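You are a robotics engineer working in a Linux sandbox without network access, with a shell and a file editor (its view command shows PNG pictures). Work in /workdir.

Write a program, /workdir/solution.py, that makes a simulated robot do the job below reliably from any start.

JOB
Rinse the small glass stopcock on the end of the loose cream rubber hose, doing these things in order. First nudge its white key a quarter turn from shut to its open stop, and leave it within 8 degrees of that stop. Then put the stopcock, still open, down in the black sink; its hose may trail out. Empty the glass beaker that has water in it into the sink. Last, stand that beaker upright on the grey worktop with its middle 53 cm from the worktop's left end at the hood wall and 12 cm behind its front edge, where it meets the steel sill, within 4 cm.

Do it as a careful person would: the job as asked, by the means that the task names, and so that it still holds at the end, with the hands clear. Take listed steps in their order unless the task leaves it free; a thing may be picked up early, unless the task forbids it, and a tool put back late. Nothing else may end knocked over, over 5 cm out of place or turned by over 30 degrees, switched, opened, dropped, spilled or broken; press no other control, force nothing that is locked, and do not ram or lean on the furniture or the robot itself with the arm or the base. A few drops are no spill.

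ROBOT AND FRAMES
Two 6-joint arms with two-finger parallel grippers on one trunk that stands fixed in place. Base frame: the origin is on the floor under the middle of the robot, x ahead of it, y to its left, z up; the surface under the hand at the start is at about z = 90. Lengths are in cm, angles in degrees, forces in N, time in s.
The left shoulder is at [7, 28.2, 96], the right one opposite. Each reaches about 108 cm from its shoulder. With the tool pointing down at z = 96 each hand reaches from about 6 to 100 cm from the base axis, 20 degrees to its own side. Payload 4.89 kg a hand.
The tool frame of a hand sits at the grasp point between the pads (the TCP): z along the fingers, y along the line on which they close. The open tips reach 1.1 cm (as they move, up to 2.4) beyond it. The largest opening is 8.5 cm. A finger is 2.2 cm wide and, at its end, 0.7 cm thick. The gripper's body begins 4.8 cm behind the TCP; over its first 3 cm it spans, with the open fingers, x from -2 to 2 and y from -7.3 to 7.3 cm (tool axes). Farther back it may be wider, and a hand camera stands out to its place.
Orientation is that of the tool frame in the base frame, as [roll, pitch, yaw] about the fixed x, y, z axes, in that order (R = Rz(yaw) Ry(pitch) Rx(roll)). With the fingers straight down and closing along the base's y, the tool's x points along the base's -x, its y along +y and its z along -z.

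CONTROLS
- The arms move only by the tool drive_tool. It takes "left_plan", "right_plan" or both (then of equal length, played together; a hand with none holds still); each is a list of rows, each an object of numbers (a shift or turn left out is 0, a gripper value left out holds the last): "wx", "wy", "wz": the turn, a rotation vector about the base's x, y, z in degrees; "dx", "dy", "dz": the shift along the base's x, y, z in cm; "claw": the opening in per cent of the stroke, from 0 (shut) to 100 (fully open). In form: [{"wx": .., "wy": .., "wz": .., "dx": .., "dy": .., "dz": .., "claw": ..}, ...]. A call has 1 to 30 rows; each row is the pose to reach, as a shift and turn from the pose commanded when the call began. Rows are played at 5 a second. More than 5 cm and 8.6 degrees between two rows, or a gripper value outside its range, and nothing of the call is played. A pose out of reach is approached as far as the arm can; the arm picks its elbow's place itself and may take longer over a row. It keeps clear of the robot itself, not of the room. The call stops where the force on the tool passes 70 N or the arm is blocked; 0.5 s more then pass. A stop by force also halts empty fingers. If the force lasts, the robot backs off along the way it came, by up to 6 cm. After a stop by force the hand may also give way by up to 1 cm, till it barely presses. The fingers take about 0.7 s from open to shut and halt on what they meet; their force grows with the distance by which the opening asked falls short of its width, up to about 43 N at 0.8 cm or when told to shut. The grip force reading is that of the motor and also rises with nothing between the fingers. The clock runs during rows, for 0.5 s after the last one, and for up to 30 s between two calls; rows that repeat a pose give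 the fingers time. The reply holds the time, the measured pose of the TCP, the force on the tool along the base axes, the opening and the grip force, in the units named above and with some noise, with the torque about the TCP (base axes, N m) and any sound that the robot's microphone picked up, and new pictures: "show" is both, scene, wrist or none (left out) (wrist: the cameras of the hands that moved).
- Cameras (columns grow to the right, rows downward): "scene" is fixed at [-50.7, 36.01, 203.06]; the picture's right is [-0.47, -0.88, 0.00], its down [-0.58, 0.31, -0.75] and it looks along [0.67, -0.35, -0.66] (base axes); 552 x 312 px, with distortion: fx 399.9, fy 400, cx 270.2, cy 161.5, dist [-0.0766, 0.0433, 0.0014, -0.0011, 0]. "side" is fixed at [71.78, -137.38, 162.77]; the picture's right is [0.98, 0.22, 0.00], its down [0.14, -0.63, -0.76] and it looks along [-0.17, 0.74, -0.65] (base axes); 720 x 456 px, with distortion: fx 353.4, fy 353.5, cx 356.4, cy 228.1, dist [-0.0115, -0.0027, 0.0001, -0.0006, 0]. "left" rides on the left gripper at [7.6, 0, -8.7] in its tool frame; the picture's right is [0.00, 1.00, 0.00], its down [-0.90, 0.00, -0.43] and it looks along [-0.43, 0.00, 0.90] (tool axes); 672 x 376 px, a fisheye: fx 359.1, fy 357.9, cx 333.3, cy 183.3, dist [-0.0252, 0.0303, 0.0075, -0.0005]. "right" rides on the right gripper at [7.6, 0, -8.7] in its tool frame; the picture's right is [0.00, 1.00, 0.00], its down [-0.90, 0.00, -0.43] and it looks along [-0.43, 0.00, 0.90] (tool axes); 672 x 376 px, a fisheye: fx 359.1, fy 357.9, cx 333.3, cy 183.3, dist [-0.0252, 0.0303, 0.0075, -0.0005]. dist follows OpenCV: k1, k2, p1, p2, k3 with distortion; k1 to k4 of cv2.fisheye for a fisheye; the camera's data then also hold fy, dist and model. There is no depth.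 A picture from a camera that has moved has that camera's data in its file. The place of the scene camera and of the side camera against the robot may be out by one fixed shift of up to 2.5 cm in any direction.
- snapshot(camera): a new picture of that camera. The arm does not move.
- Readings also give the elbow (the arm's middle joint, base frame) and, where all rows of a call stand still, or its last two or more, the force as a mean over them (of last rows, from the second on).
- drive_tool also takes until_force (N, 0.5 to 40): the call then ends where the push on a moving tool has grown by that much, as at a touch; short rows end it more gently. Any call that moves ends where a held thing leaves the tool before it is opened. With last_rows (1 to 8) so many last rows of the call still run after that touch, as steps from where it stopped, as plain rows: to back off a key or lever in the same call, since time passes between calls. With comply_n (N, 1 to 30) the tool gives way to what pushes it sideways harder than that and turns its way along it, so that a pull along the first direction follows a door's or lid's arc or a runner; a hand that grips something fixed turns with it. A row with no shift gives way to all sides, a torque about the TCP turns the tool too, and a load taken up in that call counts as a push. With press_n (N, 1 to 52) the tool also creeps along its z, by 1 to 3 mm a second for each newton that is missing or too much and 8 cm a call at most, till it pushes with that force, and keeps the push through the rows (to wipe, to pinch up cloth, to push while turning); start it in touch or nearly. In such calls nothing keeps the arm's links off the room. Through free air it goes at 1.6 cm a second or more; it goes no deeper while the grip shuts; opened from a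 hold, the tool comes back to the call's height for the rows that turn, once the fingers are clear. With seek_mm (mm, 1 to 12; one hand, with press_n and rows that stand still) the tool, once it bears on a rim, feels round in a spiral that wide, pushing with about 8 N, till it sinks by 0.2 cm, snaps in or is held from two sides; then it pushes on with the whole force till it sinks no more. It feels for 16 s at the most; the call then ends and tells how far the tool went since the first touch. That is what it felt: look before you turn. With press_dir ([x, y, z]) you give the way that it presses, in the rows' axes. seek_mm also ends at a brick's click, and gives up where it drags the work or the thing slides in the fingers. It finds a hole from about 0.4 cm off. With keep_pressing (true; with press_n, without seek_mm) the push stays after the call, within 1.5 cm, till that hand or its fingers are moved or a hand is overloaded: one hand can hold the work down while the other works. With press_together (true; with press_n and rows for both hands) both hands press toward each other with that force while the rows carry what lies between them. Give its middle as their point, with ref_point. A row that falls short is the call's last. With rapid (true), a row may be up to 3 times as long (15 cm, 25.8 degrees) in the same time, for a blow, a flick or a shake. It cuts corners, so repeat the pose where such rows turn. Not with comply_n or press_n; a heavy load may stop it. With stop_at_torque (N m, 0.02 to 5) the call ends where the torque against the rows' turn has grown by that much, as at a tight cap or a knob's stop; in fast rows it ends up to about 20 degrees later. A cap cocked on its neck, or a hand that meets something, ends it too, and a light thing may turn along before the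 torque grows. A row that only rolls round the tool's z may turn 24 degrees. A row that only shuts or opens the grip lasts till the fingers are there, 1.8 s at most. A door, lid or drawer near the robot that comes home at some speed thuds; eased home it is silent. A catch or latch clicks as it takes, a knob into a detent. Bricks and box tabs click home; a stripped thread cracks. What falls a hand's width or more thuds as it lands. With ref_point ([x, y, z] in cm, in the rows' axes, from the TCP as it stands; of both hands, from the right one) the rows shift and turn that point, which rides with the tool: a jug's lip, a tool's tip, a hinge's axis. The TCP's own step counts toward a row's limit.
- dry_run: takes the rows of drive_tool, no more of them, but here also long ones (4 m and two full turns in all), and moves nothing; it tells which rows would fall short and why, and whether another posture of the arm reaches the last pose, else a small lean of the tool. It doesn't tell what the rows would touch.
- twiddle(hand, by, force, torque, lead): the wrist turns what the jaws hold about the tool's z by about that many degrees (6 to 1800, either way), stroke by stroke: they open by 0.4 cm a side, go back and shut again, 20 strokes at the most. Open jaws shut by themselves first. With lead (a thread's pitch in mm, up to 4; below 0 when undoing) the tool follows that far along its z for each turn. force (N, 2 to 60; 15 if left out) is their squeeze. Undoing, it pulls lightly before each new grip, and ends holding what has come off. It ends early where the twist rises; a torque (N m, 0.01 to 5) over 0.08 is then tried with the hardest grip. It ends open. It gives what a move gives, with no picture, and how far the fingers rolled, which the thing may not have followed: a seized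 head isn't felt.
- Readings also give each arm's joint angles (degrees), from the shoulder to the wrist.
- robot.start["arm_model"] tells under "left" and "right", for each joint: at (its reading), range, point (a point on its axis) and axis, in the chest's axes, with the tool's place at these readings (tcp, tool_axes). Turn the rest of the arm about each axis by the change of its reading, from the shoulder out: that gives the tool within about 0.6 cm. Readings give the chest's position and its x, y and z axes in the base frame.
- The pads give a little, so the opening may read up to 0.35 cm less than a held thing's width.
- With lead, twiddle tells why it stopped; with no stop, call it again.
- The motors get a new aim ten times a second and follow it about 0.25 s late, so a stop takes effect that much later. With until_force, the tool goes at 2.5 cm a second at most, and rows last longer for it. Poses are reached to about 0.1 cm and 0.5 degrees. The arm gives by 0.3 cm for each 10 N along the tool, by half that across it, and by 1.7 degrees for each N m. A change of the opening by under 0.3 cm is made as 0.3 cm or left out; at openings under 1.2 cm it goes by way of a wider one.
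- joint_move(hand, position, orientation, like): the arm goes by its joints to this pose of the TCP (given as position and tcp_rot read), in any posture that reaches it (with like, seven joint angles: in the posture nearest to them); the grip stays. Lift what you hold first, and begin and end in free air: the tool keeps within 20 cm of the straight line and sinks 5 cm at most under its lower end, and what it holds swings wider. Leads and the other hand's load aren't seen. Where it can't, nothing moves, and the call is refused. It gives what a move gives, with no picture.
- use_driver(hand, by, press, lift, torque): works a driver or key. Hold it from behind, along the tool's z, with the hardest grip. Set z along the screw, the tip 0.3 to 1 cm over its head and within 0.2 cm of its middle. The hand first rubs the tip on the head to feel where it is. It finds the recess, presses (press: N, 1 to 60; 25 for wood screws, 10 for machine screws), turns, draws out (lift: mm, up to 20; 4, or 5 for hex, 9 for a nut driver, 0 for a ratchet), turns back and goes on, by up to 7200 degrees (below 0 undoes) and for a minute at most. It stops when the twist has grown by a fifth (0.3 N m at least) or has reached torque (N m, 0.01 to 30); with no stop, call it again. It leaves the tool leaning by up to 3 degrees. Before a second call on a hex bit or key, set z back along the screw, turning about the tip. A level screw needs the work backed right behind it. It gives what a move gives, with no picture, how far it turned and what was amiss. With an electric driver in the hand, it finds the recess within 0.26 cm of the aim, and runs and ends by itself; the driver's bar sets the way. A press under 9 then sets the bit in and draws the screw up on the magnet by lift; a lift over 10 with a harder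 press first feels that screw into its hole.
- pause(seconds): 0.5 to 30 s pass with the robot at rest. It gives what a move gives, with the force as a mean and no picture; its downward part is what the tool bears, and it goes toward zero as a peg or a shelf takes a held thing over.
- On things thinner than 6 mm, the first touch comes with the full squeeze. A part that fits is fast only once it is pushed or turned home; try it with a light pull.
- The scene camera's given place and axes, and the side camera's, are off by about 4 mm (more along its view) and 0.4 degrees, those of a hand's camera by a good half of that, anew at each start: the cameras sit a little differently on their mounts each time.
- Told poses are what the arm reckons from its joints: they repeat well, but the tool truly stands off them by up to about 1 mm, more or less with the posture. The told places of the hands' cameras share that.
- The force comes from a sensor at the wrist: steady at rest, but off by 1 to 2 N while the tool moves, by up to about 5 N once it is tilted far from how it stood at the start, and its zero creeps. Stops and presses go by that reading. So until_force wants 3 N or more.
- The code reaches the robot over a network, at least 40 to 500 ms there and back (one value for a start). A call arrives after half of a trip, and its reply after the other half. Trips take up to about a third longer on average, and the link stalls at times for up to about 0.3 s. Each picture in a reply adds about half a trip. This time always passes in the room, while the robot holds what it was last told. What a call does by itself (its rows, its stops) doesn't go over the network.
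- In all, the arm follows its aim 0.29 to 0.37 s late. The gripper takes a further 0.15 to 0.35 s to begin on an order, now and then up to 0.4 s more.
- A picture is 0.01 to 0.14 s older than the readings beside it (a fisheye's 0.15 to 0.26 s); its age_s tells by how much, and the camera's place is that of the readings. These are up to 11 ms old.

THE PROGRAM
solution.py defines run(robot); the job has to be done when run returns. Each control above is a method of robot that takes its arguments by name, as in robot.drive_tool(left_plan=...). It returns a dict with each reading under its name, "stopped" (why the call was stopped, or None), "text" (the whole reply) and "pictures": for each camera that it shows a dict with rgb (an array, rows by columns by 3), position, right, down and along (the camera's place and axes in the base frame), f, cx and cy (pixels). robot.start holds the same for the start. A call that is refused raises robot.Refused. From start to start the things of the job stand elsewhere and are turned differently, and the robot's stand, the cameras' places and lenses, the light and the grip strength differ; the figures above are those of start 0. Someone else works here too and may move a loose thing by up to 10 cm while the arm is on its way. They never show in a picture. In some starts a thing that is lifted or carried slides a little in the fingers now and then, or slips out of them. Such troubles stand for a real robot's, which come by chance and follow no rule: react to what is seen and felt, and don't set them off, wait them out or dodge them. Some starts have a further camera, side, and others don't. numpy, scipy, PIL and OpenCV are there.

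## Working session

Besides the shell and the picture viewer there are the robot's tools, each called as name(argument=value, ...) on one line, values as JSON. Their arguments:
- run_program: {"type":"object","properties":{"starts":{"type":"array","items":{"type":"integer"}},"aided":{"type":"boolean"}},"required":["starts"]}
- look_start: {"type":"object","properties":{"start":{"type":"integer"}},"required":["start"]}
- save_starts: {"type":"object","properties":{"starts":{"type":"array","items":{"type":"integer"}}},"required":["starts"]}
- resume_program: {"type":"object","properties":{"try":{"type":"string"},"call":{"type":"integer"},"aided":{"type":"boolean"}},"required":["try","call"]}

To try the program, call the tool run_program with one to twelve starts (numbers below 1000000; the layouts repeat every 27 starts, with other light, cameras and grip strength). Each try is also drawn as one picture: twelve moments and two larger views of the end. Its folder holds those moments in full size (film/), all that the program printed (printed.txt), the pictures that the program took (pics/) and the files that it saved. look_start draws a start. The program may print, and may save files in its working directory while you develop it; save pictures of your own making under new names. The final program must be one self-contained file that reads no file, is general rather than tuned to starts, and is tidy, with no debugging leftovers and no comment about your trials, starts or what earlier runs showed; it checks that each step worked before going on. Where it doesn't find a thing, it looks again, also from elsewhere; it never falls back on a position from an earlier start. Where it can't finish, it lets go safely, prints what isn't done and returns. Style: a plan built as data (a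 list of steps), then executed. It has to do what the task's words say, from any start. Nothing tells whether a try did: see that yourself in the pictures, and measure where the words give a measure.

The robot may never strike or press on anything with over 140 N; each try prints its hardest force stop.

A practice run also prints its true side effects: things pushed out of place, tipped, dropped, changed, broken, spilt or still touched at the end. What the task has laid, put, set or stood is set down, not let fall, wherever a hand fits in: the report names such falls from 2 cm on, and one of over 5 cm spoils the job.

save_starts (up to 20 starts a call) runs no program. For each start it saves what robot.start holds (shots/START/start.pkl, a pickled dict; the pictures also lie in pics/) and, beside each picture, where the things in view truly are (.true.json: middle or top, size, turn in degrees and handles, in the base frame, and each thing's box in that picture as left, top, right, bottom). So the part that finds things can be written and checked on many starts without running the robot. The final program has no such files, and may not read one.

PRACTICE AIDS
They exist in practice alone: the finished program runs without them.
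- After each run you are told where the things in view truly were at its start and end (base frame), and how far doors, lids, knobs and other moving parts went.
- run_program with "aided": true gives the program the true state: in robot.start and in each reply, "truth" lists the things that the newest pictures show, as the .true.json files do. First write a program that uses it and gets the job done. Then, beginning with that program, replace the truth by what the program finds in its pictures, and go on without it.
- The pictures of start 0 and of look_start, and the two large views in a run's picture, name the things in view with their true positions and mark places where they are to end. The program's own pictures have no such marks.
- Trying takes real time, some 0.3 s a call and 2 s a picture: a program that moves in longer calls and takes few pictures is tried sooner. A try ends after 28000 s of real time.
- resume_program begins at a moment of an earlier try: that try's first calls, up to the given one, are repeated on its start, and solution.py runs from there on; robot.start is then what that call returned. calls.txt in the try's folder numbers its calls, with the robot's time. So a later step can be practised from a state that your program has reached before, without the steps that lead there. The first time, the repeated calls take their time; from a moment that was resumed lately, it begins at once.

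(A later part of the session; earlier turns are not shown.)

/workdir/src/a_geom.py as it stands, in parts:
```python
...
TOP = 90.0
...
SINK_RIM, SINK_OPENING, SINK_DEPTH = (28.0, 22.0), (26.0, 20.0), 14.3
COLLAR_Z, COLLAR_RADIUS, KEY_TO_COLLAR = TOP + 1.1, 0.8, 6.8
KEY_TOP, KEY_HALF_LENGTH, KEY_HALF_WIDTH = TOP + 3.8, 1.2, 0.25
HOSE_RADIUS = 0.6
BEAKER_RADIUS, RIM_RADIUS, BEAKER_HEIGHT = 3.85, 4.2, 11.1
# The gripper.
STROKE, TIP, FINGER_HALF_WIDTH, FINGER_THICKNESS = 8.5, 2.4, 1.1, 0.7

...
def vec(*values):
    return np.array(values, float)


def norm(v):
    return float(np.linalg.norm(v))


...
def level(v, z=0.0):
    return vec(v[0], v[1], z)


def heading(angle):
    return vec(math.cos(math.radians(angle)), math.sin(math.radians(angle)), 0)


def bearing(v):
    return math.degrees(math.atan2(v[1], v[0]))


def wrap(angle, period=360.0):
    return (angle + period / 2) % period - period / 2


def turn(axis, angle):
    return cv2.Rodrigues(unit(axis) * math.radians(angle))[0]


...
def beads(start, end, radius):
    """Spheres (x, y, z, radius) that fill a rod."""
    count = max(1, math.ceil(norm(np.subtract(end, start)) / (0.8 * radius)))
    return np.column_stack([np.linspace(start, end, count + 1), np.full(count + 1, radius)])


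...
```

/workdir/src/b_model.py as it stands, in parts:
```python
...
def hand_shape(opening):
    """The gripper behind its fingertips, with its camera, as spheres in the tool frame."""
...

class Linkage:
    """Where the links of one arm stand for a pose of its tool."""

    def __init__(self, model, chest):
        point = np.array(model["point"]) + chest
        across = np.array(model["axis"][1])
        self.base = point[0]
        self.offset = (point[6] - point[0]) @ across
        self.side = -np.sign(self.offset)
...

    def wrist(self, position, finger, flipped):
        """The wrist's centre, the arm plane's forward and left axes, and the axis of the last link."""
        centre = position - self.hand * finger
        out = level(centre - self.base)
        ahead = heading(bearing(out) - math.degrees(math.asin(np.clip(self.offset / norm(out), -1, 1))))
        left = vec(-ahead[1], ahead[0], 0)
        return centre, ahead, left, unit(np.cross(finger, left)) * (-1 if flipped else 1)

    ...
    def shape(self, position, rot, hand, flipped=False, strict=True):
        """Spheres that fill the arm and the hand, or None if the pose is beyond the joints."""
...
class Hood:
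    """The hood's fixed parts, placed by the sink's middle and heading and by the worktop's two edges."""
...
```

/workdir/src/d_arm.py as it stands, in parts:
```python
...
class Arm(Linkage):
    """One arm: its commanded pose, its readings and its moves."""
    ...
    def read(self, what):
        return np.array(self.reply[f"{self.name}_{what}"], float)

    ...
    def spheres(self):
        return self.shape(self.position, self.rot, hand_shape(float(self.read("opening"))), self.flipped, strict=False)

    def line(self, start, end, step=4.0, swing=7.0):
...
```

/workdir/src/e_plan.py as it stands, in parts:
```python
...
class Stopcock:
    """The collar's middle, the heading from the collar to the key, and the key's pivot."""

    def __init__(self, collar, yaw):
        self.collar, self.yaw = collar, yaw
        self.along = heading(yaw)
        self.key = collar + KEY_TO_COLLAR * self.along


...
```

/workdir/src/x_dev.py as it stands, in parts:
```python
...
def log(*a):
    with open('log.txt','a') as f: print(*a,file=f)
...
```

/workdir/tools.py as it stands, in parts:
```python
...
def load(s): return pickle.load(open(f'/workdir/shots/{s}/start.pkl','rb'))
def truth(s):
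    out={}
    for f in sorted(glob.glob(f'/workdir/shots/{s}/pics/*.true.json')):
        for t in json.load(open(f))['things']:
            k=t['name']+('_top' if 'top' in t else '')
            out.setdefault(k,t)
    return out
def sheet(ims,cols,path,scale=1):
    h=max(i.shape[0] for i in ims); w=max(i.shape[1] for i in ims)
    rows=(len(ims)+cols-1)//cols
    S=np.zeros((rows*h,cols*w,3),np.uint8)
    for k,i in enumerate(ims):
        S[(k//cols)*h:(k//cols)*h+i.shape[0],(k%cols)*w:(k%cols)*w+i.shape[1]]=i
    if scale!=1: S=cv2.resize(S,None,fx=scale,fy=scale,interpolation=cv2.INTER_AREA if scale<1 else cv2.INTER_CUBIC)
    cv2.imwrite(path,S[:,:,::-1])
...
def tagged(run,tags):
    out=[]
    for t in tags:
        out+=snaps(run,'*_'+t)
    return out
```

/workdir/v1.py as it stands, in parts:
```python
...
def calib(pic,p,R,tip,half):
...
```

View /workdir/v/a.png

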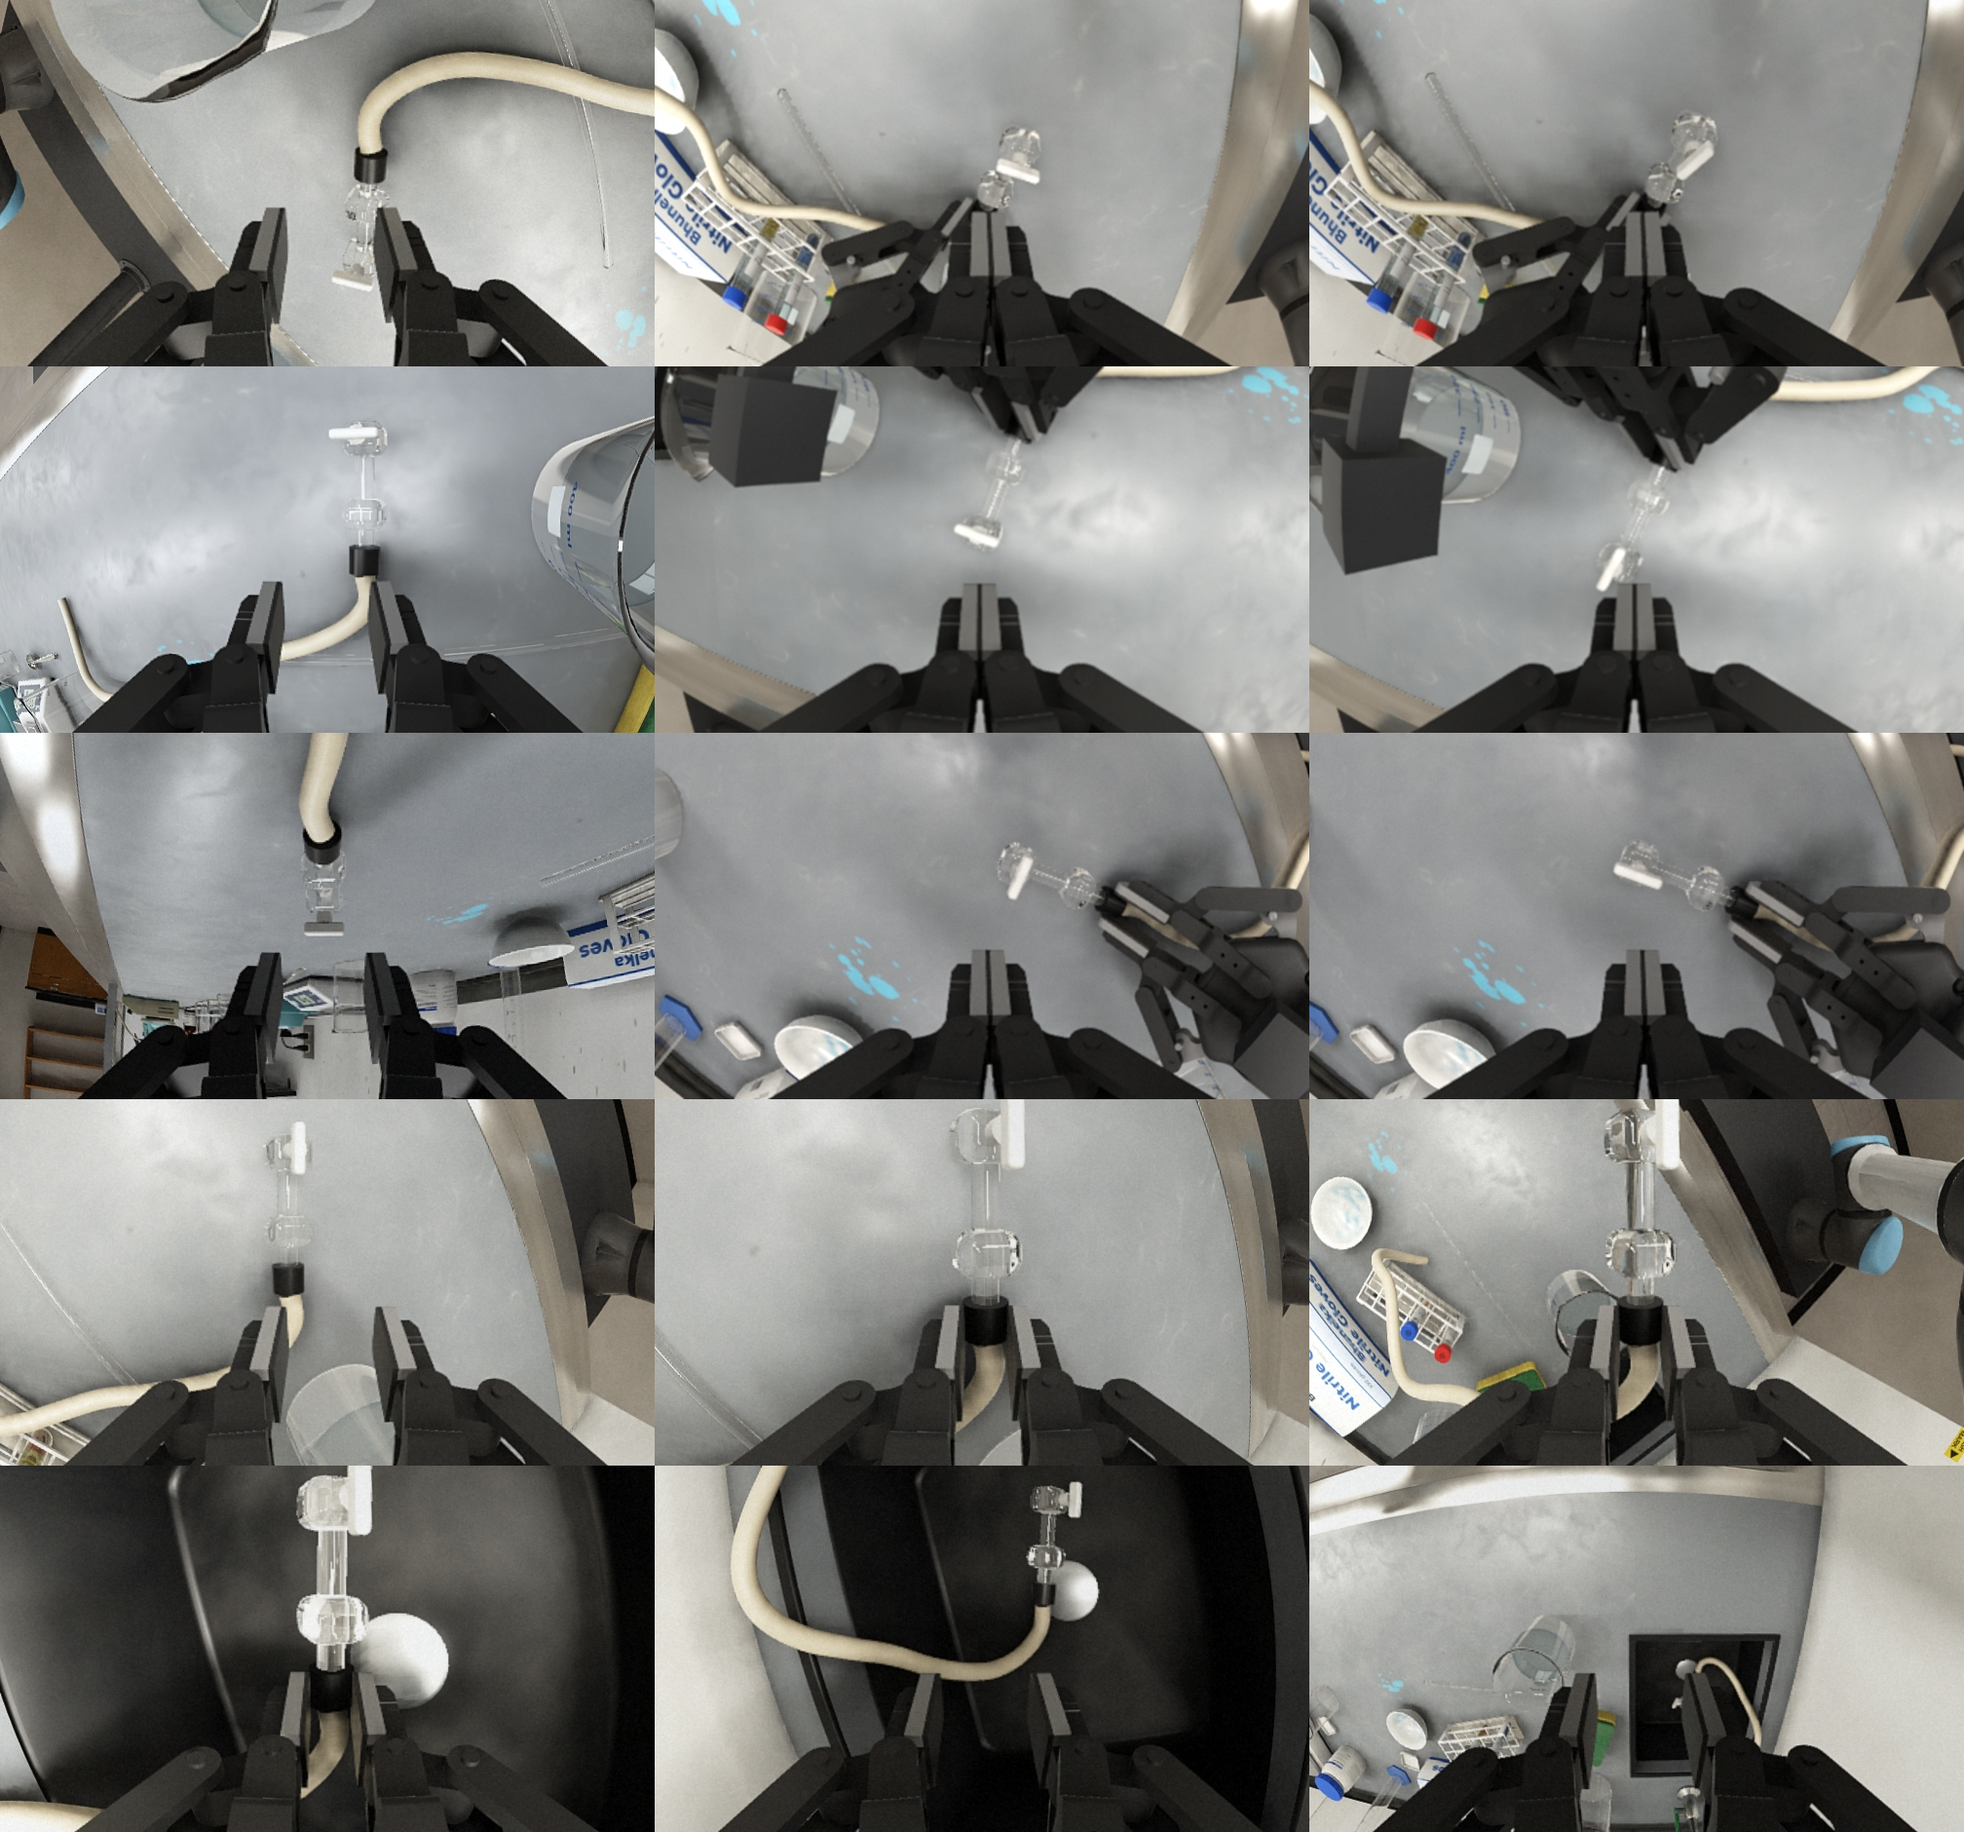

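```bash
cd /workdir; cat > src/c_cam.py <<'E'
# ---------------------------------------------------------------- pictures

class View:
    """A picture from a hand's fisheye camera. What the robot's spheres hide counts as unseen (NaN)."""

    def __init__(self, picture, shift=0.0, spheres=None):
        self.eye = np.array(picture["position"], float) + shift
        self.axes = np.array([picture["right"], picture["down"], picture["along"]], float)
        self.focal = vec(picture["f"], picture["fy"])
        self.middle = vec(picture["cx"], picture["cy"])
        self.lens = np.r_[picture["dist"][::-1], 1.0]
        rgb = np.asarray(picture["rgb"], np.float32)
        self.hidden = np.zeros(rgb.shape[:2], np.float32)
        if spheres is not None:
            self.hidden[self.covered(spheres)] = np.nan
        self.grey = cv2.GaussianBlur(rgb.mean(axis=2), (0, 0), 0.7)
        self.soft = cv2.GaussianBlur(rgb, (0, 0), 1.3)

    def covered(self, spheres):
        rows, columns = self.hidden.shape
        rays = self.ray(lattice(np.arange(2, columns, 4), np.arange(2, rows, 4))).swapaxes(0, 1)
        toward, radius = spheres[:, :3] - self.eye, spheres[:, 3]
        distance = np.linalg.norm(toward, axis=1)
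        apart = distance > radius + 4
        covered = (rays @ toward[apart].T > np.sqrt(distance[apart] ** 2 - radius[apart] ** 2)).any(axis=2)
        return cv2.resize(covered.astype(np.uint8), (columns, rows), interpolation=cv2.INTER_NEAREST) > 0

    def pixel(self, points):
        local = (np.asarray(points, float) - self.eye) @ self.axes.T
        off_axis = np.hypot(local[..., 0], local[..., 1]) + 1e-9
        angle = np.minimum(np.arctan2(off_axis, local[..., 2]), 1.5)
        scale = angle * np.polyval(self.lens, angle ** 2) / off_axis
        return self.middle + self.focal * local[..., :2] * scale[..., None]

    def ray(self, pixels):
        flat = (np.asarray(pixels, float) - self.middle) / self.focal
        angle = bent = np.linalg.norm(flat, axis=-1, keepdims=True) + 1e-9
        for _ in range(8):
            angle = bent / np.polyval(self.lens, angle ** 2)
        return np.concatenate([flat / bent * np.sin(angle), np.cos(angle)], axis=-1) @ self.axes

    def values(self, image, points):
        return sample(image + self.hidden, self.pixel(points))

    def share_seen(self, points):
        return float(np.isfinite(self.values(self.grey, points)).mean())

    def warmth(self):
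        """How much redder than blue each pixel is."""
        red, blue = self.soft[..., 0], self.soft[..., 2]
        return (red - blue) / (red + blue + 40)

    def edges(self, blur):
        """Each pixel's edge strength (0 to 1) and doubled direction, as a complex number."""
        down, right = np.gradient(np.log(cv2.GaussianBlur(self.grey, (0, 0), 0.5) + 30))
        slope = right + 1j * down
        field = -slope ** 2 / (abs(slope) ** 2 + max(0.012, 3 * np.median(abs(slope))) ** 2)
        return ndimage.gaussian_filter(field, blur)

    def along_edges(self, edges, points, tangents):
        """How well the picture's edges follow the tangents at the points."""
        pixels = self.pixel(points)
        way = (self.pixel(points + 0.1 * tangents) - pixels) @ np.array([1, 1j])
        return (sample(edges + self.hidden, pixels) * np.exp(-2j * np.angle(way))).real


def lattice(*axes):
    """All combinations of the values, as an array of points; a single value adds no dimension."""
    return np.squeeze(np.stack(np.meshgrid(*axes, indexing="ij"), axis=-1))


def around(half, step):
    return np.arange(-round(half / step), round(half / step) + 1) * step


def sample(image, pixels):
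    return ndimage.map_coordinates(image, [pixels[..., 1], pixels[..., 0]], order=1, cval=np.nan)


def mean_seen(values, axis=-1, least=0.0):
    """The mean of what is seen; with less than the share least in sight, the rest counts as zero."""
    seen = np.isfinite(values)
    return np.where(seen, values, 0).sum(axis) / np.maximum(seen.sum(axis), least * values.shape[axis] + 1e-9)


def peak(scores):
    return np.unravel_index(np.argmax(scores), scores.shape)


def climb(score, start, steps):
    """The nearby values with the highest score."""
    simplex = np.vstack([start, start + np.diag(steps)])
    return optimize.minimize(lambda values: -score(values), start, method="Nelder-Mead",
                             options={"initial_simplex": simplex, "xatol": 0.01, "fatol": 1e-4}).x


def camera_shift(picture, position, rot):
    """How far the camera sits off its told place, in the tool frame, from the edges of the open pads; or None."""
    view = View(picture)
    sides = lattice(-FINGER_HALF_WIDTH, (-STROKE / 2, STROKE / 2), OPEN_TIP - np.linspace(0.3, 1.6, 8))
    ends = lattice(np.linspace(-0.8, 0.8, 8), (-STROKE / 2, STROKE / 2), OPEN_TIP)
    points = position + np.vstack([sides.reshape(-1, 3), ends.reshape(-1, 3)]) @ rot.T
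    outward = np.repeat([-rot[:, 0], rot[:, 2]], 16, axis=0)
    pixels = view.pixel(points)
    normals = (view.pixel(points + 0.1 * np.cross(outward, rot[:, 1])) - pixels)[:, ::-1] * (-1, 1)
    normals *= np.sign(((view.pixel(points + 0.1 * outward) - pixels) * normals).sum(axis=1, keepdims=True))
    normals /= np.linalg.norm(normals, axis=1, keepdims=True)
    steps = around(22, 0.25)
    profiles = np.nan_to_num(sample(view.grey, pixels[:, None] + steps[:, None] * normals[:, None]))
    first = steps[np.argmax(profiles > np.percentile(profiles, 5, axis=1, keepdims=True) + 35, axis=1)]
    slopes = np.where(abs(steps - first[:, None]) < 2.5, np.gradient(profiles, axis=1), 0)
    weights = np.maximum(slopes - 0.6 * slopes.max(axis=1, keepdims=True), 0)
    offsets = weights @ steps / (weights.sum(axis=1) + 1e-6)
    clear = (slopes.max(axis=1) > 2) & (first > -21)
    effect = np.column_stack([((view.pixel(points - 0.05 * axis) - pixels) * normals).sum(axis=1) / 0.05 for axis in rot.T])
    shift = optimize.least_squares(lambda s: np.r_[(effect @ s - offsets)[clear], s / 0.3], np.zeros(3),
                                   loss="soft_l1", f_scale=0.5).x
    agree = clear & (abs(effect @ shift - offsets) < 1)
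    return shift if agree.sum() >= 26 and norm(shift) < 1.2 else None


E
cat > src/c_find.py <<'E'
# ---------------------------------------------------------------- finding things

def find_hood(view):
    """The hood, from the black sink and from the worktop's edges at the wall and at the sill; or None."""
    step = 0.5
    points = level(view.eye) + lattice(around(70, step), around(70, step), TOP)
    grey = view.values(view.grey, points)
    dark = np.nan_to_num(np.sign(0.5 * np.median(view.grey) - grey))
    reach = (abs(lattice(around(17, step), around(14, step))) - np.divide(SINK_RIM, 2)).max(axis=-1)
    kernel = np.where(reach < 0, 1 / (reach < 0).sum(), -1 / (reach >= 0).sum())
    guess = points[peak(cv2.filter2D(dark, -1, kernel))]

    shares = np.linspace(-0.45, 0.45, 25)
    rim = np.vstack([lattice(shares, (-0.5, 0.5), 0).reshape(-1, 3), lattice((-0.5, 0.5), shares, 0).reshape(-1, 3)])
    outward, rim = 2 * rim * (abs(rim) == 0.5), rim * (*SINK_RIM, 0)
    light = np.log(view.grey + 30)

    def contrast(place, width):
        inner, outer = (view.values(light, vec(*place[:2], TOP + 0.2) + (rim + side * outward) @ turn(Z, place[2]).T)
                        for side in (-width, width))
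        return mean_seen(np.clip(outer - inner, -0.6, 0.6), least=0.6)

    place = vec(*guess[:2], 0)
    for width in (0.6, 0.25, 0.1):
        place = climb(lambda p: contrast(p, width), place, (width, width, 2 * width))
    if contrast(place, 0.4) < 0.4:
        return None
    sink, axes = vec(*place[:2], TOP), turn(Z, place[2])
    to_wall = first_border(view, sink, axes[:, 1], np.arange(SINK_RIM[1] / 2 + 1, 40, 0.1), np.outer(np.arange(-30, 12), axes[:, 0]))
    to_edge = first_border(view, sink, -axes[:, 0], np.arange(SINK_RIM[0] / 2 + 1, 60, 0.1), np.outer(np.arange(-45, 10), axes[:, 1]))
    return Hood(sink, place[2], to_edge, to_wall) if to_wall and to_edge else None


def first_border(view, origin, way, distances, line):
    """How far along way the first long, straight border on the worktop lies; or None."""
    points = origin + distances[:, None, None] * way + line
    steps = [abs(view.values(image, points + 0.3 * way) - view.values(image, points - 0.3 * way))
             for image in (np.log(view.grey + 30), 4 * view.warmth())]
    strength = mean_seen(np.minimum(sum(steps), 0.2), least=0.35)
    strong = np.flatnonzero(strength > 0.13)
    if len(strong) == 0:
        return None
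    near = slice(strong[0], strong[0] + 12)
    return float(distances[near][np.argmax(mean_seen(sum(steps), least=0.35)[near])])


E
sed -i 's/^STROKE, TIP, FINGER_HALF_WIDTH, FINGER_THICKNESS = 8.5, 2.4, 1.1, 0.7/STROKE, TIP, OPEN_TIP, FINGER_HALF_WIDTH, FINGER_THICKNESS = 8.5, 2.4, 1.1, 1.1, 0.7/' src/a_geom.py
python - <<'E'
import re
s=open('/workdir/src/b_model.py').read()
s=s.replace('''class Linkage:''','''def finger_shape(opening):
    """What the fingers hide from the hand's camera, as spheres in the tool frame."""
    end = TIP - (TIP - OPEN_TIP) * (opening / STROKE) ** 2
    parts = []
    for side, x in itertools.product((-1, 1), (-0.7, 0.7)):
        y = side * (opening / 2 + 0.45)
        parts += [beads((x, y, end - 0.3), (x, y, end - 4), 0.8), beads((x, y + side, end - 2.5), (x, y + side, end - 6), 1.3)]
    return np.vstack(parts)


class Linkage:''')
open('/workdir/src/b_model.py','w').write(s)
s=open('/workdir/src/d_arm.py').read()
s=s.replace('''        return self.shape(self.position, self.rot, hand_shape(float(self.read("opening"))), self.flipped, strict=False)
''','''        opening = float(self.read("opening"))
        hand = np.vstack([hand_shape(opening), finger_shape(opening)])
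        return self.shape(self.position, self.rot, hand, self.flipped, strict=False)
''')
open('/workdir/src/d_arm.py','w').write(s)
E
cat > lib.py <<'E'
import glob as _g
exec(compile(''.join(open(f).read() for f in sorted(_g.glob('/workdir/src/[a-f]_*.py'))),'all','exec'))
from tools import *
import time,types
def start_views(s):
    st=load(s); rb=types.SimpleNamespace(start=st); arms=[Arm(rb,h) for h in ('left','right')]
    sp=np.vstack([a.spheres() for a in arms]); vs=[]
    for a in arms:
        c=camera_shift(st['pictures'][a.name],a.position,a.rot); a.shift=c
        v=View(st['pictures'][a.name],0 if c is None else a.rot@c,sp); v.rgb=st['pictures'][a.name]['rgb']; vs.append(v)
    return arms,vs
def true_stopcock(t):
    y=t['glass stopcock']['yaw']
    return Stopcock(level(t['stopcock key']['pivot'],COLLAR_Z)+6.8*heading(y),y+180)
def shown(v):
    im=np.array(v.rgb).copy(); im[np.isnan(v.hidden),0]=160; return im
def dots(im,v,pts,col=(255,0,0),r=1):
    for p in v.pixel(np.reshape(pts,(-1,3))): cv2.circle(im,(int(round(p[0]*8)),int(round(p[1]*8))),r*8,col,-1,cv2.LINE_AA,3)
E
cat > /tmp/a.py <<'E'
from lib import *
ims=[]
for s in range(27):
    arms,vs=start_views(s); t=truth(s); t0=time.time()
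    out=[]
    for v in vs:
        h=find_hood(v)
        out.append(None if h is None else ((h.sink-vec(*t['cup sink_top']['top']))[:2].round(2).tolist(),round(h.yaw,1),round(h.to_edge,1),round(h.to_wall,1)))
    print(s,[a.shift is not None for a in arms],out,round(time.time()-t0,1))
    if s in(1,5): ims+=[shown(v) for v in vs]
sheet(ims,2,'v/a.png')
E
python - < /tmp/a.py
```

```text
0 [True, True] [([0.13, -0.16], np.float64(0.1), 32.9, 15.0), ([-0.12, -0.37], np.float64(-0.1), 32.9, 15.0)] 0.1
1 [False, True] [([0.54, -0.34], np.float64(-0.3), 33.0, 14.9), ([-0.02, 0.04], np.float64(0.1), 32.8, 15.1)] 0.2
2 [True, False] [([-0.1, -0.12], np.float64(0.2), 32.9, 14.8), ([-0.05, 0.41], np.float64(0.1), 33.1, 12.0)] 0.1
3 [False, False] [([0.29, 0.05], np.float64(-0.1), 32.9, 15.1), ([0.06, -0.56], np.float64(-0.3), 32.9, 15.1)] 0.1
4 [False, False] [None, ([-0.41, -0.72], np.float64(-0.1), 32.6, 14.7)] 0.1
5 [False, False] [([-0.08, 0.13], np.float64(-0.1), 32.8, 14.8), ([-0.04, 0.07], np.float64(0.3), 33.2, 15.1)] 0.2
6 [False, False] [None, None] 0.1
7 [False, True] [([-0.17, -0.09], np.float64(-0.2), 32.8, 15.0), ([-0.25, -0.23], np.float64(0.1), 32.9, 15.0)] 0.1
8 [True, False] [([-0.17, -0.01], np.float64(0.0), 32.8, 14.8), ([0.25, 0.55], np.float64(0.1), 33.1, 15.1)] 0.1
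9 [False, False] [([-0.14, -0.16], np.float64(0.0), 32.9, 14.9), ([0.04, 0.18], np.float64(0.3), 33.3, 12.0)] 0.1
10 [False, True] [([0.09, -0.22], np.float64(-0.3), 32.7, 14.8), ([-0.07, -0.18], np.float64(-0.0), 32.8, 14.9)] 0.1
11 [False, False] [([-0.53, -0.43], np.float64(0.1), 32.6, 14.6), ([-0.39, -0.02], np.float64(-0.1), 32.8, 12.0)] 0.1
12 [False, False] [([-0.31, -0.14], np.float64(-0.7), 32.6, 14.7), ([0.39, 0.38], np.float64(0.0), 33.0, 15.1)] 0.1
13 [False, True] [([0.23, 0.1], np.float64(-0.1), 32.9, 15.0), ([-0.05, -0.04], np.float64(0.1), 32.9, 12.0)] 0.1
14 [True, True] [None, None] 0.1
15 [False, True] [([-0.38, -0.11], np.float64(0.4), 32.7, 14.6), ([0.09, -0.3], np.float64(-0.1), 32.9, 14.9)] 0.1
16 [True, True] [([-0.14, -0.11], np.float64(-0.1), 32.7, 14.9), ([0.08, -0.38], np.float64(-0.2), 32.9, 15.1)] 0.1
17 [True, False] [([-0.03, -0.11], np.float64(-0.2), 32.8, 14.9), ([0.03, -0.36], np.float64(-0.7), 32.8, 15.0)] 0.1
18 [True, False] [([0.03, -0.11], np.float64(-0.1), 32.8, 14.9), ([0.17, 0.26], np.float64(0.1), 33.3, 12.0)] 0.1
19 [True, False] [([0.1, 0.18], np.float64(-0.2), 32.8, 14.9), None] 0.1
20 [False, False] [None, ([0.42, 0.52], np.float64(-0.1), 33.1, 12.0)] 0.2
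21 [False, True] [([0.02, 0.13], np.float64(-0.0), 32.9, 14.9), ([-0.12, -0.06], np.float64(0.0), 32.9, 12.0)] 0.1
22 [False, False] [None, ([0.14, -0.66], np.float64(-0.3), 32.8, 14.9)] 0.1
23 [True, True] [([-0.02, -0.08], np.float64(-0.3), 32.8, 14.9), ([-0.1, -0.26], np.float64(0.4), 33.0, 15.0)] 0.1
24 [False, True] [([-0.19, 0.18], np.float64(-0.2), 32.8, 14.8), ([-0.12, -0.19], np.float64(-0.2), 32.7, 15.0)] 0.1
25 [False, True] [None, ([-0.21, -0.28], np.float64(0.0), 32.7, 14.9)] 0.1
26 [False, False] [None, None] 0.1
```

View /workdir/v/a.png

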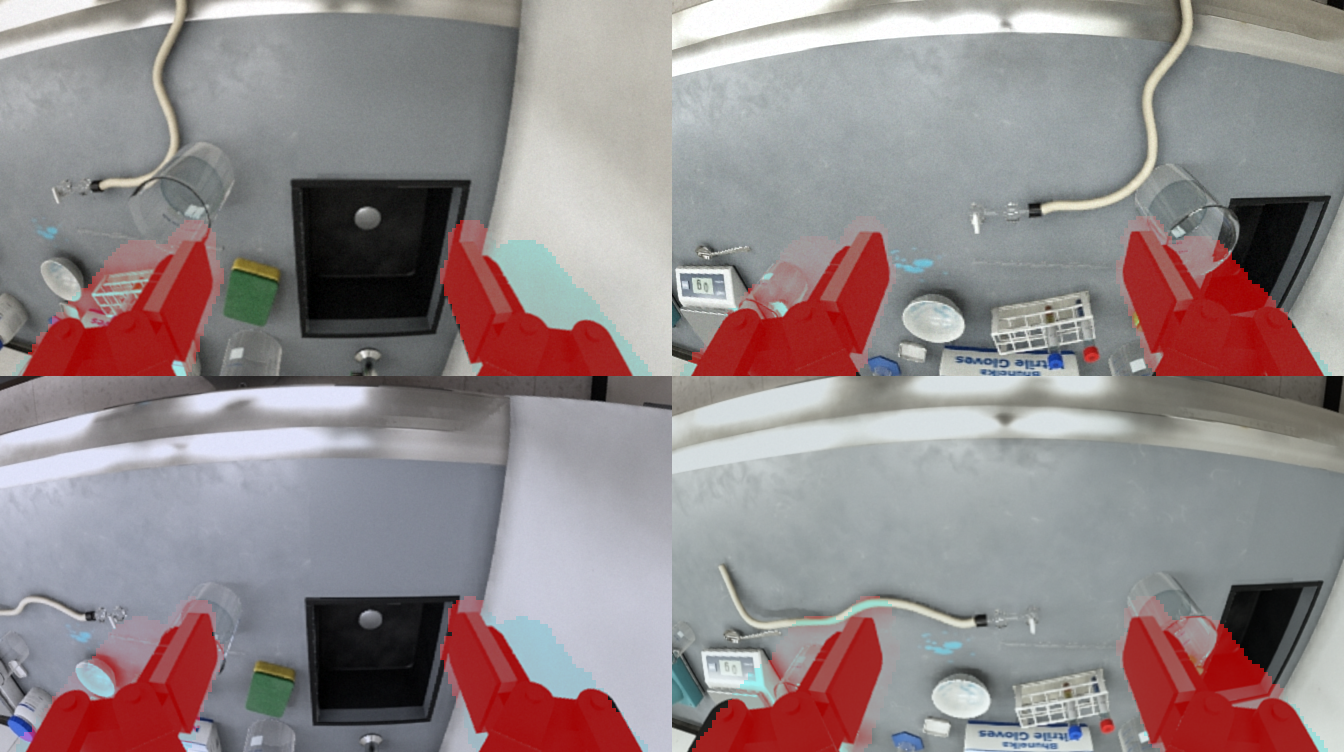

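```bash
cd /workdir; cat >> src/c_find.py <<'E'
def fit_key(view, guess, reach):
    """The white key's pivot, its heading and its contrast, within reach of the guess."""
    step = max(0.03, norm(view.eye - guess) / 600)
    span = around(reach + 1.8, step)
    points = level(guess, KEY_TOP - KEY_DEPTH / 2) + lattice(span, span, 0)
    plan = view.values(view.grey, points)
    if not np.isfinite(plan).any():
        return guess, 0.0, 0.0
    plan = np.where(np.isfinite(plan), plan, np.nanmedian(plan))
    plan = np.log(cv2.morphologyEx(plan, cv2.MORPH_OPEN, disc(0.15 / step)) + 30)
    sight = guess - view.eye
    smear = sight[:2] / sight[2] * (KEY_DEPTH / 2 - 0.1)
    spots = lattice(around(1.8, step), around(1.8, step))
    within = np.linalg.norm(points[..., :2] - guess[:2], axis=-1) <= reach

    def response(angle, band):
        outside = np.inf
        for share in np.linspace(-1, 1, 5):
            corner = abs((spots + share * smear) @ turn(Z, angle)[:2, :2]) - (KEY_HALF_LENGTH - 0.15, KEY_HALF_WIDTH - 0.15)
            outside = np.minimum(outside, np.linalg.norm(np.maximum(corner, 0), axis=-1) + np.minimum(corner.max(axis=-1), 0) - 0.15)
        kernel = -outside * np.exp(-0.5 * (outside / band) ** 2)
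        kernel = np.where(kernel > 0, kernel / kernel[kernel > 0].sum(), kernel / -kernel[kernel < 0].sum())
        return np.where(within, cv2.filter2D(plan, -1, kernel.astype(np.float32)), -1)

    angle = max(range(0, 180, 10), key=lambda a: response(a, 0.16).max())
    rough = response(angle, 0.16)
    within = np.linalg.norm(points - points[peak(rough)], axis=-1) <= 0.3
    angles = angle + around(10, 1)
    fine = np.array([response(a, max(0.08, 1.5 * step)) for a in angles])
    best, *spot = peak(fine)
    return level(points[tuple(spot)], COLLAR_Z), float(angles[best]), float(rough.max())


def disc(radius):
    return (np.linalg.norm(lattice(around(radius, 1), around(radius, 1)), axis=-1) <= radius + 0.3).astype(np.uint8)


def hose_likeness(view, points, ways):
    """How much the picture shows a cream strip as wide as the hose, running the given ways through the points."""
    across = np.cross(ways, Z)
    cream = view.warmth() + 0.15 * np.log(view.soft.mean(axis=2) + 30)
    middle, left, right = (view.values(cream, points + side * across) for side in (0, 1.1, -1.1))
    return middle - np.fmax(left, right)


def find_stopcock(view, guess, reach):
    """The stopcock within reach of the guess: a black collar between a cream hose and a white key; or None."""
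    step = 0.12 if reach > 15 else 0.06
    points = level(guess, COLLAR_Z) + lattice(around(reach, step), around(reach, step), 0)
    plan = np.nan_to_num(view.values(view.grey, points)).astype(np.uint8)
    ground = cv2.morphologyEx(plan, cv2.MORPH_CLOSE, np.ones((round(3.5 / step),) * 2))
    ground = np.minimum(ground, 1.1 * np.median(view.grey))
    labels, _ = ndimage.label(cv2.morphologyEx(((plan > 0) & (plan < 0.55 * ground)).astype(np.uint8), cv2.MORPH_OPEN, disc(0.35 / step)))
    found = []
    for label, box in enumerate(ndimage.find_objects(labels), 1):
        blob = points[box][labels[box] == label]
        if not 1.3 < len(blob) * step ** 2 < 7:
            continue
        collar, ways = blob.mean(axis=0), np.array([heading(a) for a in range(0, 360, 6)])
        hose = mean_seen(hose_likeness(view, collar - np.linspace(1.5, 2.5, 5)[:, None, None] * ways, ways), axis=0, least=0.5)
        if hose.max() < 0.04:
            continue
        key, angle, contrast = fit_key(view, collar + KEY_TO_COLLAR * ways[np.argmax(hose)], 3.5)
        if contrast > 0.05 and abs(norm(key - collar) - KEY_TO_COLLAR) < 0.8:
            stopcock = Stopcock(collar, bearing(key - collar), abs(wrap(angle - bearing(key - collar), 180)))
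            found.append((min(hose.max(), 0.15) + contrast, stopcock))
            stopcock.dbg=(hose.max(),contrast,norm(key-collar),len(blob)*step**2,wrap(bearing(ways[np.argmax(hose)])-stopcock.yaw))
    return max(found, key=lambda entry: entry[0])[1] if found else None


def beaker_outline(view, centres):
    """Points and tangents of a beaker's rim, foot and two sides, as the view shows them."""
    ways = np.array([heading(a) for a in range(0, 360, 10)])
    centres = centres[..., None, :]
    rim = centres + (RIM_RADIUS - 0.1) * ways + (BEAKER_HEIGHT - 0.1) * Z
    foot = centres + (BEAKER_RADIUS - 0.1) * ways + 0.2 * Z
    toward = (view.eye - centres) * (1, 1, 0)
    distance = np.maximum(np.linalg.norm(toward, axis=-1, keepdims=True), BEAKER_RADIUS + 0.01)
    cosine, toward = BEAKER_RADIUS / distance, toward / distance
    sides = [centres + BEAKER_RADIUS * (cosine * toward + side * np.sqrt(1 - cosine ** 2) * np.cross(Z, toward))
             + np.outer(np.linspace(1, BEAKER_HEIGHT - 1.5, 12), Z) for side in (-1, 1)]
    return (rim, np.cross(Z, ways)), (foot, np.cross(Z, ways)), (np.concatenate(sides, axis=-2), Z)


def find_beaker(view, guess, reach):
    """The middle of the tall beaker's foot within reach of the guess, and how well its outline fits there."""
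    def score(edges, centres):
        rim, foot, sides = (mean_seen(view.along_edges(edges, *part), least=0.6) for part in beaker_outline(view, centres))
        return 0.5 * rim + 0.2 * foot + 0.3 * sides

    soft, sharp = view.edges(2.5), view.edges(1.0)
    centres = level(guess, TOP) + lattice(around(reach, 0.4), around(reach, 0.4), 0)
    rough = score(soft, centres)
    rough = np.where(rough == ndimage.maximum_filter(rough, 5), rough, -1).ravel()
    centres = centres.reshape(-1, 3)[np.argsort(-rough)[:6], None, None] + lattice(around(0.4, 0.04), around(0.4, 0.04), 0)
    fine = score(sharp, centres)
    return centres[peak(fine)], float(fine.max())


E
python - <<'E'
s=open('/workdir/src/a_geom.py').read()
s=s.replace("KEY_TOP, KEY_HALF_LENGTH, KEY_HALF_WIDTH = TOP + 3.8, 1.2, 0.25","KEY_TOP, KEY_DEPTH, KEY_HALF_LENGTH, KEY_HALF_WIDTH = TOP + 3.8, 0.7, 1.2, 0.25")
open('/workdir/src/a_geom.py','w').write(s)
s=open('/workdir/src/e_plan.py').read()
s=s.replace('''    def __init__(self, collar, yaw):
        self.collar, self.yaw = collar, yaw''','''    def __init__(self, collar, yaw, off_stop=None):
        self.collar, self.yaw, self.off_stop = collar, yaw, off_stop''')
open('/workdir/src/e_plan.py','w').write(s)
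s=open('/workdir/src/c_cam.py').read()
s=s.replace('''    return np.squeeze(np.stack(np.meshgrid(*axes, indexing="ij"), axis=-1))''','''    return np.squeeze(np.stack(np.meshgrid(*axes, indexing="ij"), axis=-1)).astype(float)''')
open('/workdir/src/c_cam.py','w').write(s)
E
cat > /tmp/a.py <<'E'
from lib import *
import warnings; warnings.simplefilter('ignore')
for s in range(27):
    arms,vs=start_views(s); t=truth(s); t0=time.time(); T=true_stopcock(t); B=vec(*t['tall beaker']['centre'])
    out=''
    for v in vs[1:]:
        c=find_stopcock(v,vec(52,-10,0),40)
        out+=' none' if c is None else ' %s %.1f off %.0f %s'%((c.collar-T.collar)[:2].round(2),wrap(c.yaw-T.yaw),c.off_stop,np.round(c.dbg,2))
    t1=time.time()
    for v in vs:
        b,q=find_beaker(v,vec(52,10,0),20); out+=' | %s %.2f'%((b-B)[:2].round(2),q)
    print(s,out,round(t1-t0,1),round(time.time()-t1,1))
E
python - < /tmp/a.py
```

```text
0  [28.46 -0.4 ] -6.3 off 52 [0.19 0.31 6.44 2.56 5.29] | [0.18 0.1 ] 0.43 | [-0.14 -0.02] 0.54 0.3 0.5
1  [27.13  4.25] -56.6 off 55 [ 0.19  0.38  6.15  5.5  29.59] | [ 0.14 -0.34] 0.48 | [-0.22 -0.18] 0.46 0.3 0.5
2  [0.22 0.12] -0.3 off 89 [0.11 0.24 6.61 2.04 3.27] | [-0.14  0.14] 0.50 | [-0.3   0.18] 0.55 0.3 0.5
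3  none | [0.2  0.22] 0.49 | [-3.    8.66] 0.25 0.2 0.5
4  [-0.55 -0.23] 0.5 off 88 [0.15 0.23 6.49 2.4  1.53] | [ 0.24 -0.1 ] 0.54 | [-0.32 -0.26] 0.38 0.2 0.5
5  [-0.04 -0.21] -2.6 off 84 [ 0.09  0.22  6.65  2.56 12.57] | [ 7.08 10.14] 0.36 | [-21.68 -19.78] 0.25 0.2 0.5
6  [-0.13 -0.22] 0.3 off 89 [0.14 0.31 6.48 2.81 5.67] | [0.1  0.08] 0.40 | [ 0.14 -0.88] 0.47 0.2 0.5
7  [0.31 0.02] -1.0 off 89 [0.15 0.28 6.18 2.49 7.99] | [0.04 0.02] 0.49 | [-0.36 -0.3 ] 0.44 0.4 0.5
8  [ 0.03 -0.13] 0.3 off 90 [0.16 0.3  6.61 3.15 4.68] | [-0.24 -0.06] 0.35 | [0.24 0.46] 0.43 0.1 0.5
9  [-0.19 -0.72] 0.9 off 88 [ 0.1   0.21  6.53  2.09 -0.9 ] | [-0.24 -0.12] 0.48 | [ 0.08 -0.24] 0.48 0.4 0.5
10  [0.51 0.42] -0.4 off 89 [0.1  0.23 6.17 2.43 8.38] | [3.52 9.72] 0.33 | [-18.88 -16.88] 0.28 0.2 0.5
11  [0.15 0.07] -0.4 off 88 [ 0.07  0.15  6.39  2.17 -0.61] | [-0.58 -0.12] 0.54 | [-0.3   0.52] 0.52 0.2 0.4
12  [0.3  0.05] -0.5 off 88 [0.15 0.24 6.58 2.39 8.5 ] | [ 7.08 11.06] 0.32 | [-0.16  0.26] 0.34 0.3 0.5
13  [-0.31  0.08] 0.7 off 89 [0.12 0.21 6.48 3.04 4.28] | [6.7 8.7] 0.38 | [-0.14 -0.3 ] 0.42 0.3 0.5
14  [ 0.25 -0.2 ] 0.0 off 90 [0.1  0.23 6.46 2.25 4.96] | [ 0.1  -0.06] 0.48 | [-0.1 -0.5] 0.41 0.2 0.5
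15  [ 0.74 49.14] 55.0 off 78 [ 0.05  0.3   7.49  1.34 24.03] | [-0.4  -0.14] 0.50 | [-0.24 -0.22] 0.34 0.4 0.5
16  [-0.27 -0.15] -0.0 off 88 [0.13 0.22 6.45 3.2  2.02] | [0.14 0.26] 0.35 | [-0.14  0.14] 0.37 0.3 0.5
17  [ 0.14 -0.19] -0.1 off 88 [0.15 0.25 6.47 2.28 5.09] | [-0.26  0.08] 0.41 | [ 0.1  -0.16] 0.47 0.2 0.5
18  [-0.08  0.05] -0.6 off 88 [0.13 0.24 6.59 3.23 3.61] | [6.06 8.14] 0.37 | [0.42 0.7 ] 0.47 0.3 0.5
19  [28.11  1.14] -60.2 off 54 [ 0.13  0.26  6.35  3.77 30.22] | [13.14 12.24] 0.31 | [-0.3  -0.32] 0.48 0.2 0.5
20  [ 0.26 -0.11] -0.3 off 89 [0.15 0.25 6.55 2.32 5.27] | [0.32 0.  ] 0.47 | [0.04 0.28] 0.44 0.3 0.5
21  [0.23 0.06] -0.9 off 89 [0.09 0.2  6.5  2.2  7.94] | [0.04 0.12] 0.45 | [ 0.08 -0.04] 0.49 0.4 0.5
22  [0.23 0.06] -1.3 off 89 [ 0.04  0.19  6.37  1.73 10.28] | [-0.26  0.02] 0.48 | [ 0.14 -0.54] 0.44 0.3 0.5
23  [0.23 0.24] -0.5 off 88 [0.09 0.26 6.38 2.43 6.47] | [-0.18 -0.06] 0.43 | [ 0.02 -0.34] 0.55 0.4 0.5
24  [31.75 15.53] 110.8 off 51 [0.09 0.33 7.08 3.57 4.21] | [-0.28  0.24] 0.41 | [-0.28 -0.08] 0.54 0.3 0.4
25  [-0.25 -0.21] 1.2 off 89 [ 0.14  0.23  6.54  2.53 -1.17] | [-0.12  0.34] 0.49 | [-0.24  0.06] 0.49 0.4 0.5
26  [-0.17 -0.55] 1.0 off 90 [0.14 0.23 6.54 2.19 3.05] | [-0.44  0.32] 0.43 | [-0.28 -0.56] 0.53 0.3 0.4
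```

```bash
cd /workdir; cat > /tmp/a.py <<'E'
from lib import *
import warnings; warnings.simplefilter('ignore')
import v1
for r,s in (('005_start0',0),('006_start0',0),('005_start18',18),('005_start20',20)):
    st=load(s); arms,vs=start_views(s); A={a.name:a for a in arms}
    sh={a.name:v1.calib(st['pictures'][a.name],a.position,a.rot,1.1,4.26)[0] for a in arms}
    print(r,{k:v.round(2) for k,v in sh.items()},[a.shift for a in arms])
    for tag in ('hold_hover','nudge_hover','nudged','check','released','carry_hover'):
      for q in tagged(r,[tag]):
        p,R,o=q['poses'][q['name']]; k=q['known']; T=true_stopcock(k); 
        out=''
        for c in (np.zeros(3),sh[q['name']]):
            v=View(q['pic'],R@c)
            key,ang,con=fit_key(v,T.key+vec(.3,.2,0),1.0)
            out+=' | %s %.1f c%.2f'%((key-T.key)[:2].round(2),wrap(ang-T.yaw-90-k['stopcock key']['now'],180),con)
        c=find_stopcock(v,T.collar,6)
        if c is not None: out+=' || %s %.1f %s'%(((c.collar-T.collar)@turn(Z,T.yaw))[:2].round(2),wrap(c.yaw-T.yaw),np.round(c.dbg,2))
        print(' ',tag,q['name'],k['stopcock key']['now'],out)
print(k['stopcock key'],k['glass stopcock'])
E
python - < /tmp/a.py
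```

```text
Traceback (most recent call last):
  File "<stdin>", line 6, in <module>
  File "/workdir/v1.py", line 12, in calib
    v=View(pic); grey=cv2.GaussianBlur(v.rgb.astype(np.float32).mean(2),(0,0),.8)
                                       ^^^^^
AttributeError: 'View' object has no attribute 'rgb'
```

```bash
cd /workdir; sed -i 's/return shift if agree.sum() >= 26 and norm(shift) < 1.2 else None/return shift, int(agree.sum())/' src/c_cam.py
sed -i 's/c=camera_shift(st\[.pictures.\]\[a.name\],a.position,a.rot); a.shift=c/c,a.agree=camera_shift(st["pictures"][a.name],a.position,a.rot); a.shift=c/' lib.py
sed -i '/^import v1/d; s/    sh={a.name:v1.calib.*/    sh={a.name:a.shift for a in arms}/; s/\[a.shift for a in arms\]/[a.agree for a in arms]/' /tmp/a.py; python - < /tmp/a.py
```

```text
005_start0 {'left': array([-0.38, -0.23,  0.26]), 'right': array([-0.26, -0.22,  0.25])} [28, 28]
  hold_hover left 0.0  | [ 1.22 -0.68] 0.0 c0.24 | [ 0.84 -0.88] -9.0 c0.27 || [4.32 2.89] -162.2 [  0.08   0.46   7.55   1.59 -12.81]
  nudge_hover right 0.0  | [-0.42 -0.21] 0.0 c0.30 | [-0.14 -0.07] 0.0 c0.30
  nudged right 74.8  | [0.69 0.68] 44.2 c0.59 | [0.93 0.62] 43.2 c0.59 || [-6.85  1.62] -115.6 [  0.1    0.23   7.57   3.03 -29.43]
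  check right 74.8  | [-0.39 -0.21] 0.2 c0.36 | [-0.1  -0.08] 0.2 c0.37 || [-1.36  2.16] -175.9 [  0.06   0.57   6.5    2.89 -29.08]
  released left 74.8  | [ 1.18 -0.24] 70.2 c0.20 | [ 1.31 -0.2 ] -83.8 c0.24 || [4.31 2.93] -161.8 [  0.08   0.45   7.53   1.53 -13.25]
006_start0 {'left': array([-0.38, -0.23,  0.26]), 'right': array([-0.26, -0.22,  0.25])} [28, 28]
  hold_hover left 0.0  | [ 0.71 -0.25] 2.0 c0.24 | [ 1.1  -0.64] -76.0 c0.25 || [ 0.59 -0.36] 14.3 [  0.1    0.32   7.21   1.35 -27.29]
  nudge_hover right 0.0  | [-0.17  0.17] 0.0 c0.31 | [-0.03 -0.07] 0.0 c0.30 || [0.16 6.33] -83.9 [0.05 0.75 6.88 2.22 4.86]
  nudged right 90.0  | [-0.21  0.14] -1.0 c0.27 | [0.39 0.32] -11.0 c0.27
  check right 90.0  | [-0.2  0.2] 0.0 c0.34 | [-0.04 -0.05] 0.0 c0.34
  released left 90.0  | [0.97 0.57] -80.0 c0.19 | [ 1.14 -0.38] 13.0 c0.26
  released left 90.0  | [0.3 0.2] 18.0 c0.00 | [0.3 0.2] 18.0 c0.00
  carry_hover left 90.0  | [-0.21 -0.19] 0.0 c0.21 | [ 0.15 -0.04] 0.0 c0.20 || [0.13 0.13] -0.1 [ 0.11  0.2   6.58  2.95 17.07]
005_start18 {'left': array([-0.05, -0.13,  0.07]), 'right': array([-0.07,  0.08,  0.54])} [26, 23]
  hold_hover left 0.0  | [-0.01  0.04] 1.0 c0.21 | [-0.01 -0.11] 1.0 c0.21 || [ 0.14 -0.26] 2.9 [ 0.13  0.21  6.65  2.83 -5.92]
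  nudge_hover right 0.0  | [-0.01 -0.08] -1.0 c0.28 | [ 0.13 -0.17] -1.0 c0.28
  nudged right 85.1  | [-0.03 -0.04] -0.1 c0.44 | [-0.96  0.14] 17.9 c0.43
  check right 85.1  | [-0.04 -0.14] 0.9 c0.37 | [ 0.17 -0.23] 0.9 c0.37
  released left 85.1  | [-0.13  0.01] -0.1 c0.20 | [-0.13 -0.14] -0.1 c0.20 || [ 0.28 -0.2 ] 3.2 [ 0.12  0.2   6.6   2.35 -4.17]
005_start20 {'left': array([0.12, 0.06, 0.04]), 'right': array([ 0.06, -0.32,  0.36])} [17, 20]
  hold_hover left 0.0  | [ 0.44 -1.06] 1.0 c0.16 | [ 0.26 -0.63] 1.0 c0.19 || [ 1.46 -0.13] 0.1 [ 0.14  0.18  6.07  3.1  -1.06]
  nudge_hover right 0.0  | [-0.07  0.23] 1.0 c0.37 | [ 0.07 -0.17] 1.0 c0.37
  nudged right 90.0  | [-0.03  0.23] 0.0 c0.43 | [ 0.06 -0.19] 0.0 c0.42
  check right 90.0  | [0.01 0.23] -1.0 c0.41 | [ 0.14 -0.11] -1.0 c0.40
  released left 90.0  | [ 0.44 -1.02] 1.0 c0.21 | [ 0.34 -0.74] 1.0 c0.22 || [ 1.43 -0.09] 0.2 [ 0.14  0.21  6.24  3.07 -0.15]
{'name': 'stopcock key', 'centre': [49.8, -15.9, 93.0], 'moves': 'turns', 'axis': [0.0, 0.0, 1.0], 'pivot': [49.8, -15.9, 92.2], 'now': 90.0, 'shut_open': [0.0, 90.0]} {'name': 'glass stopcock', 'centre': [48.1, -12.9, 91.1], 'size': [9.3, 2.2, 2.2], 'yaw': 120.0, 'tilt': 0, 'foot_top_z': [90.0, 92.2]}
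```

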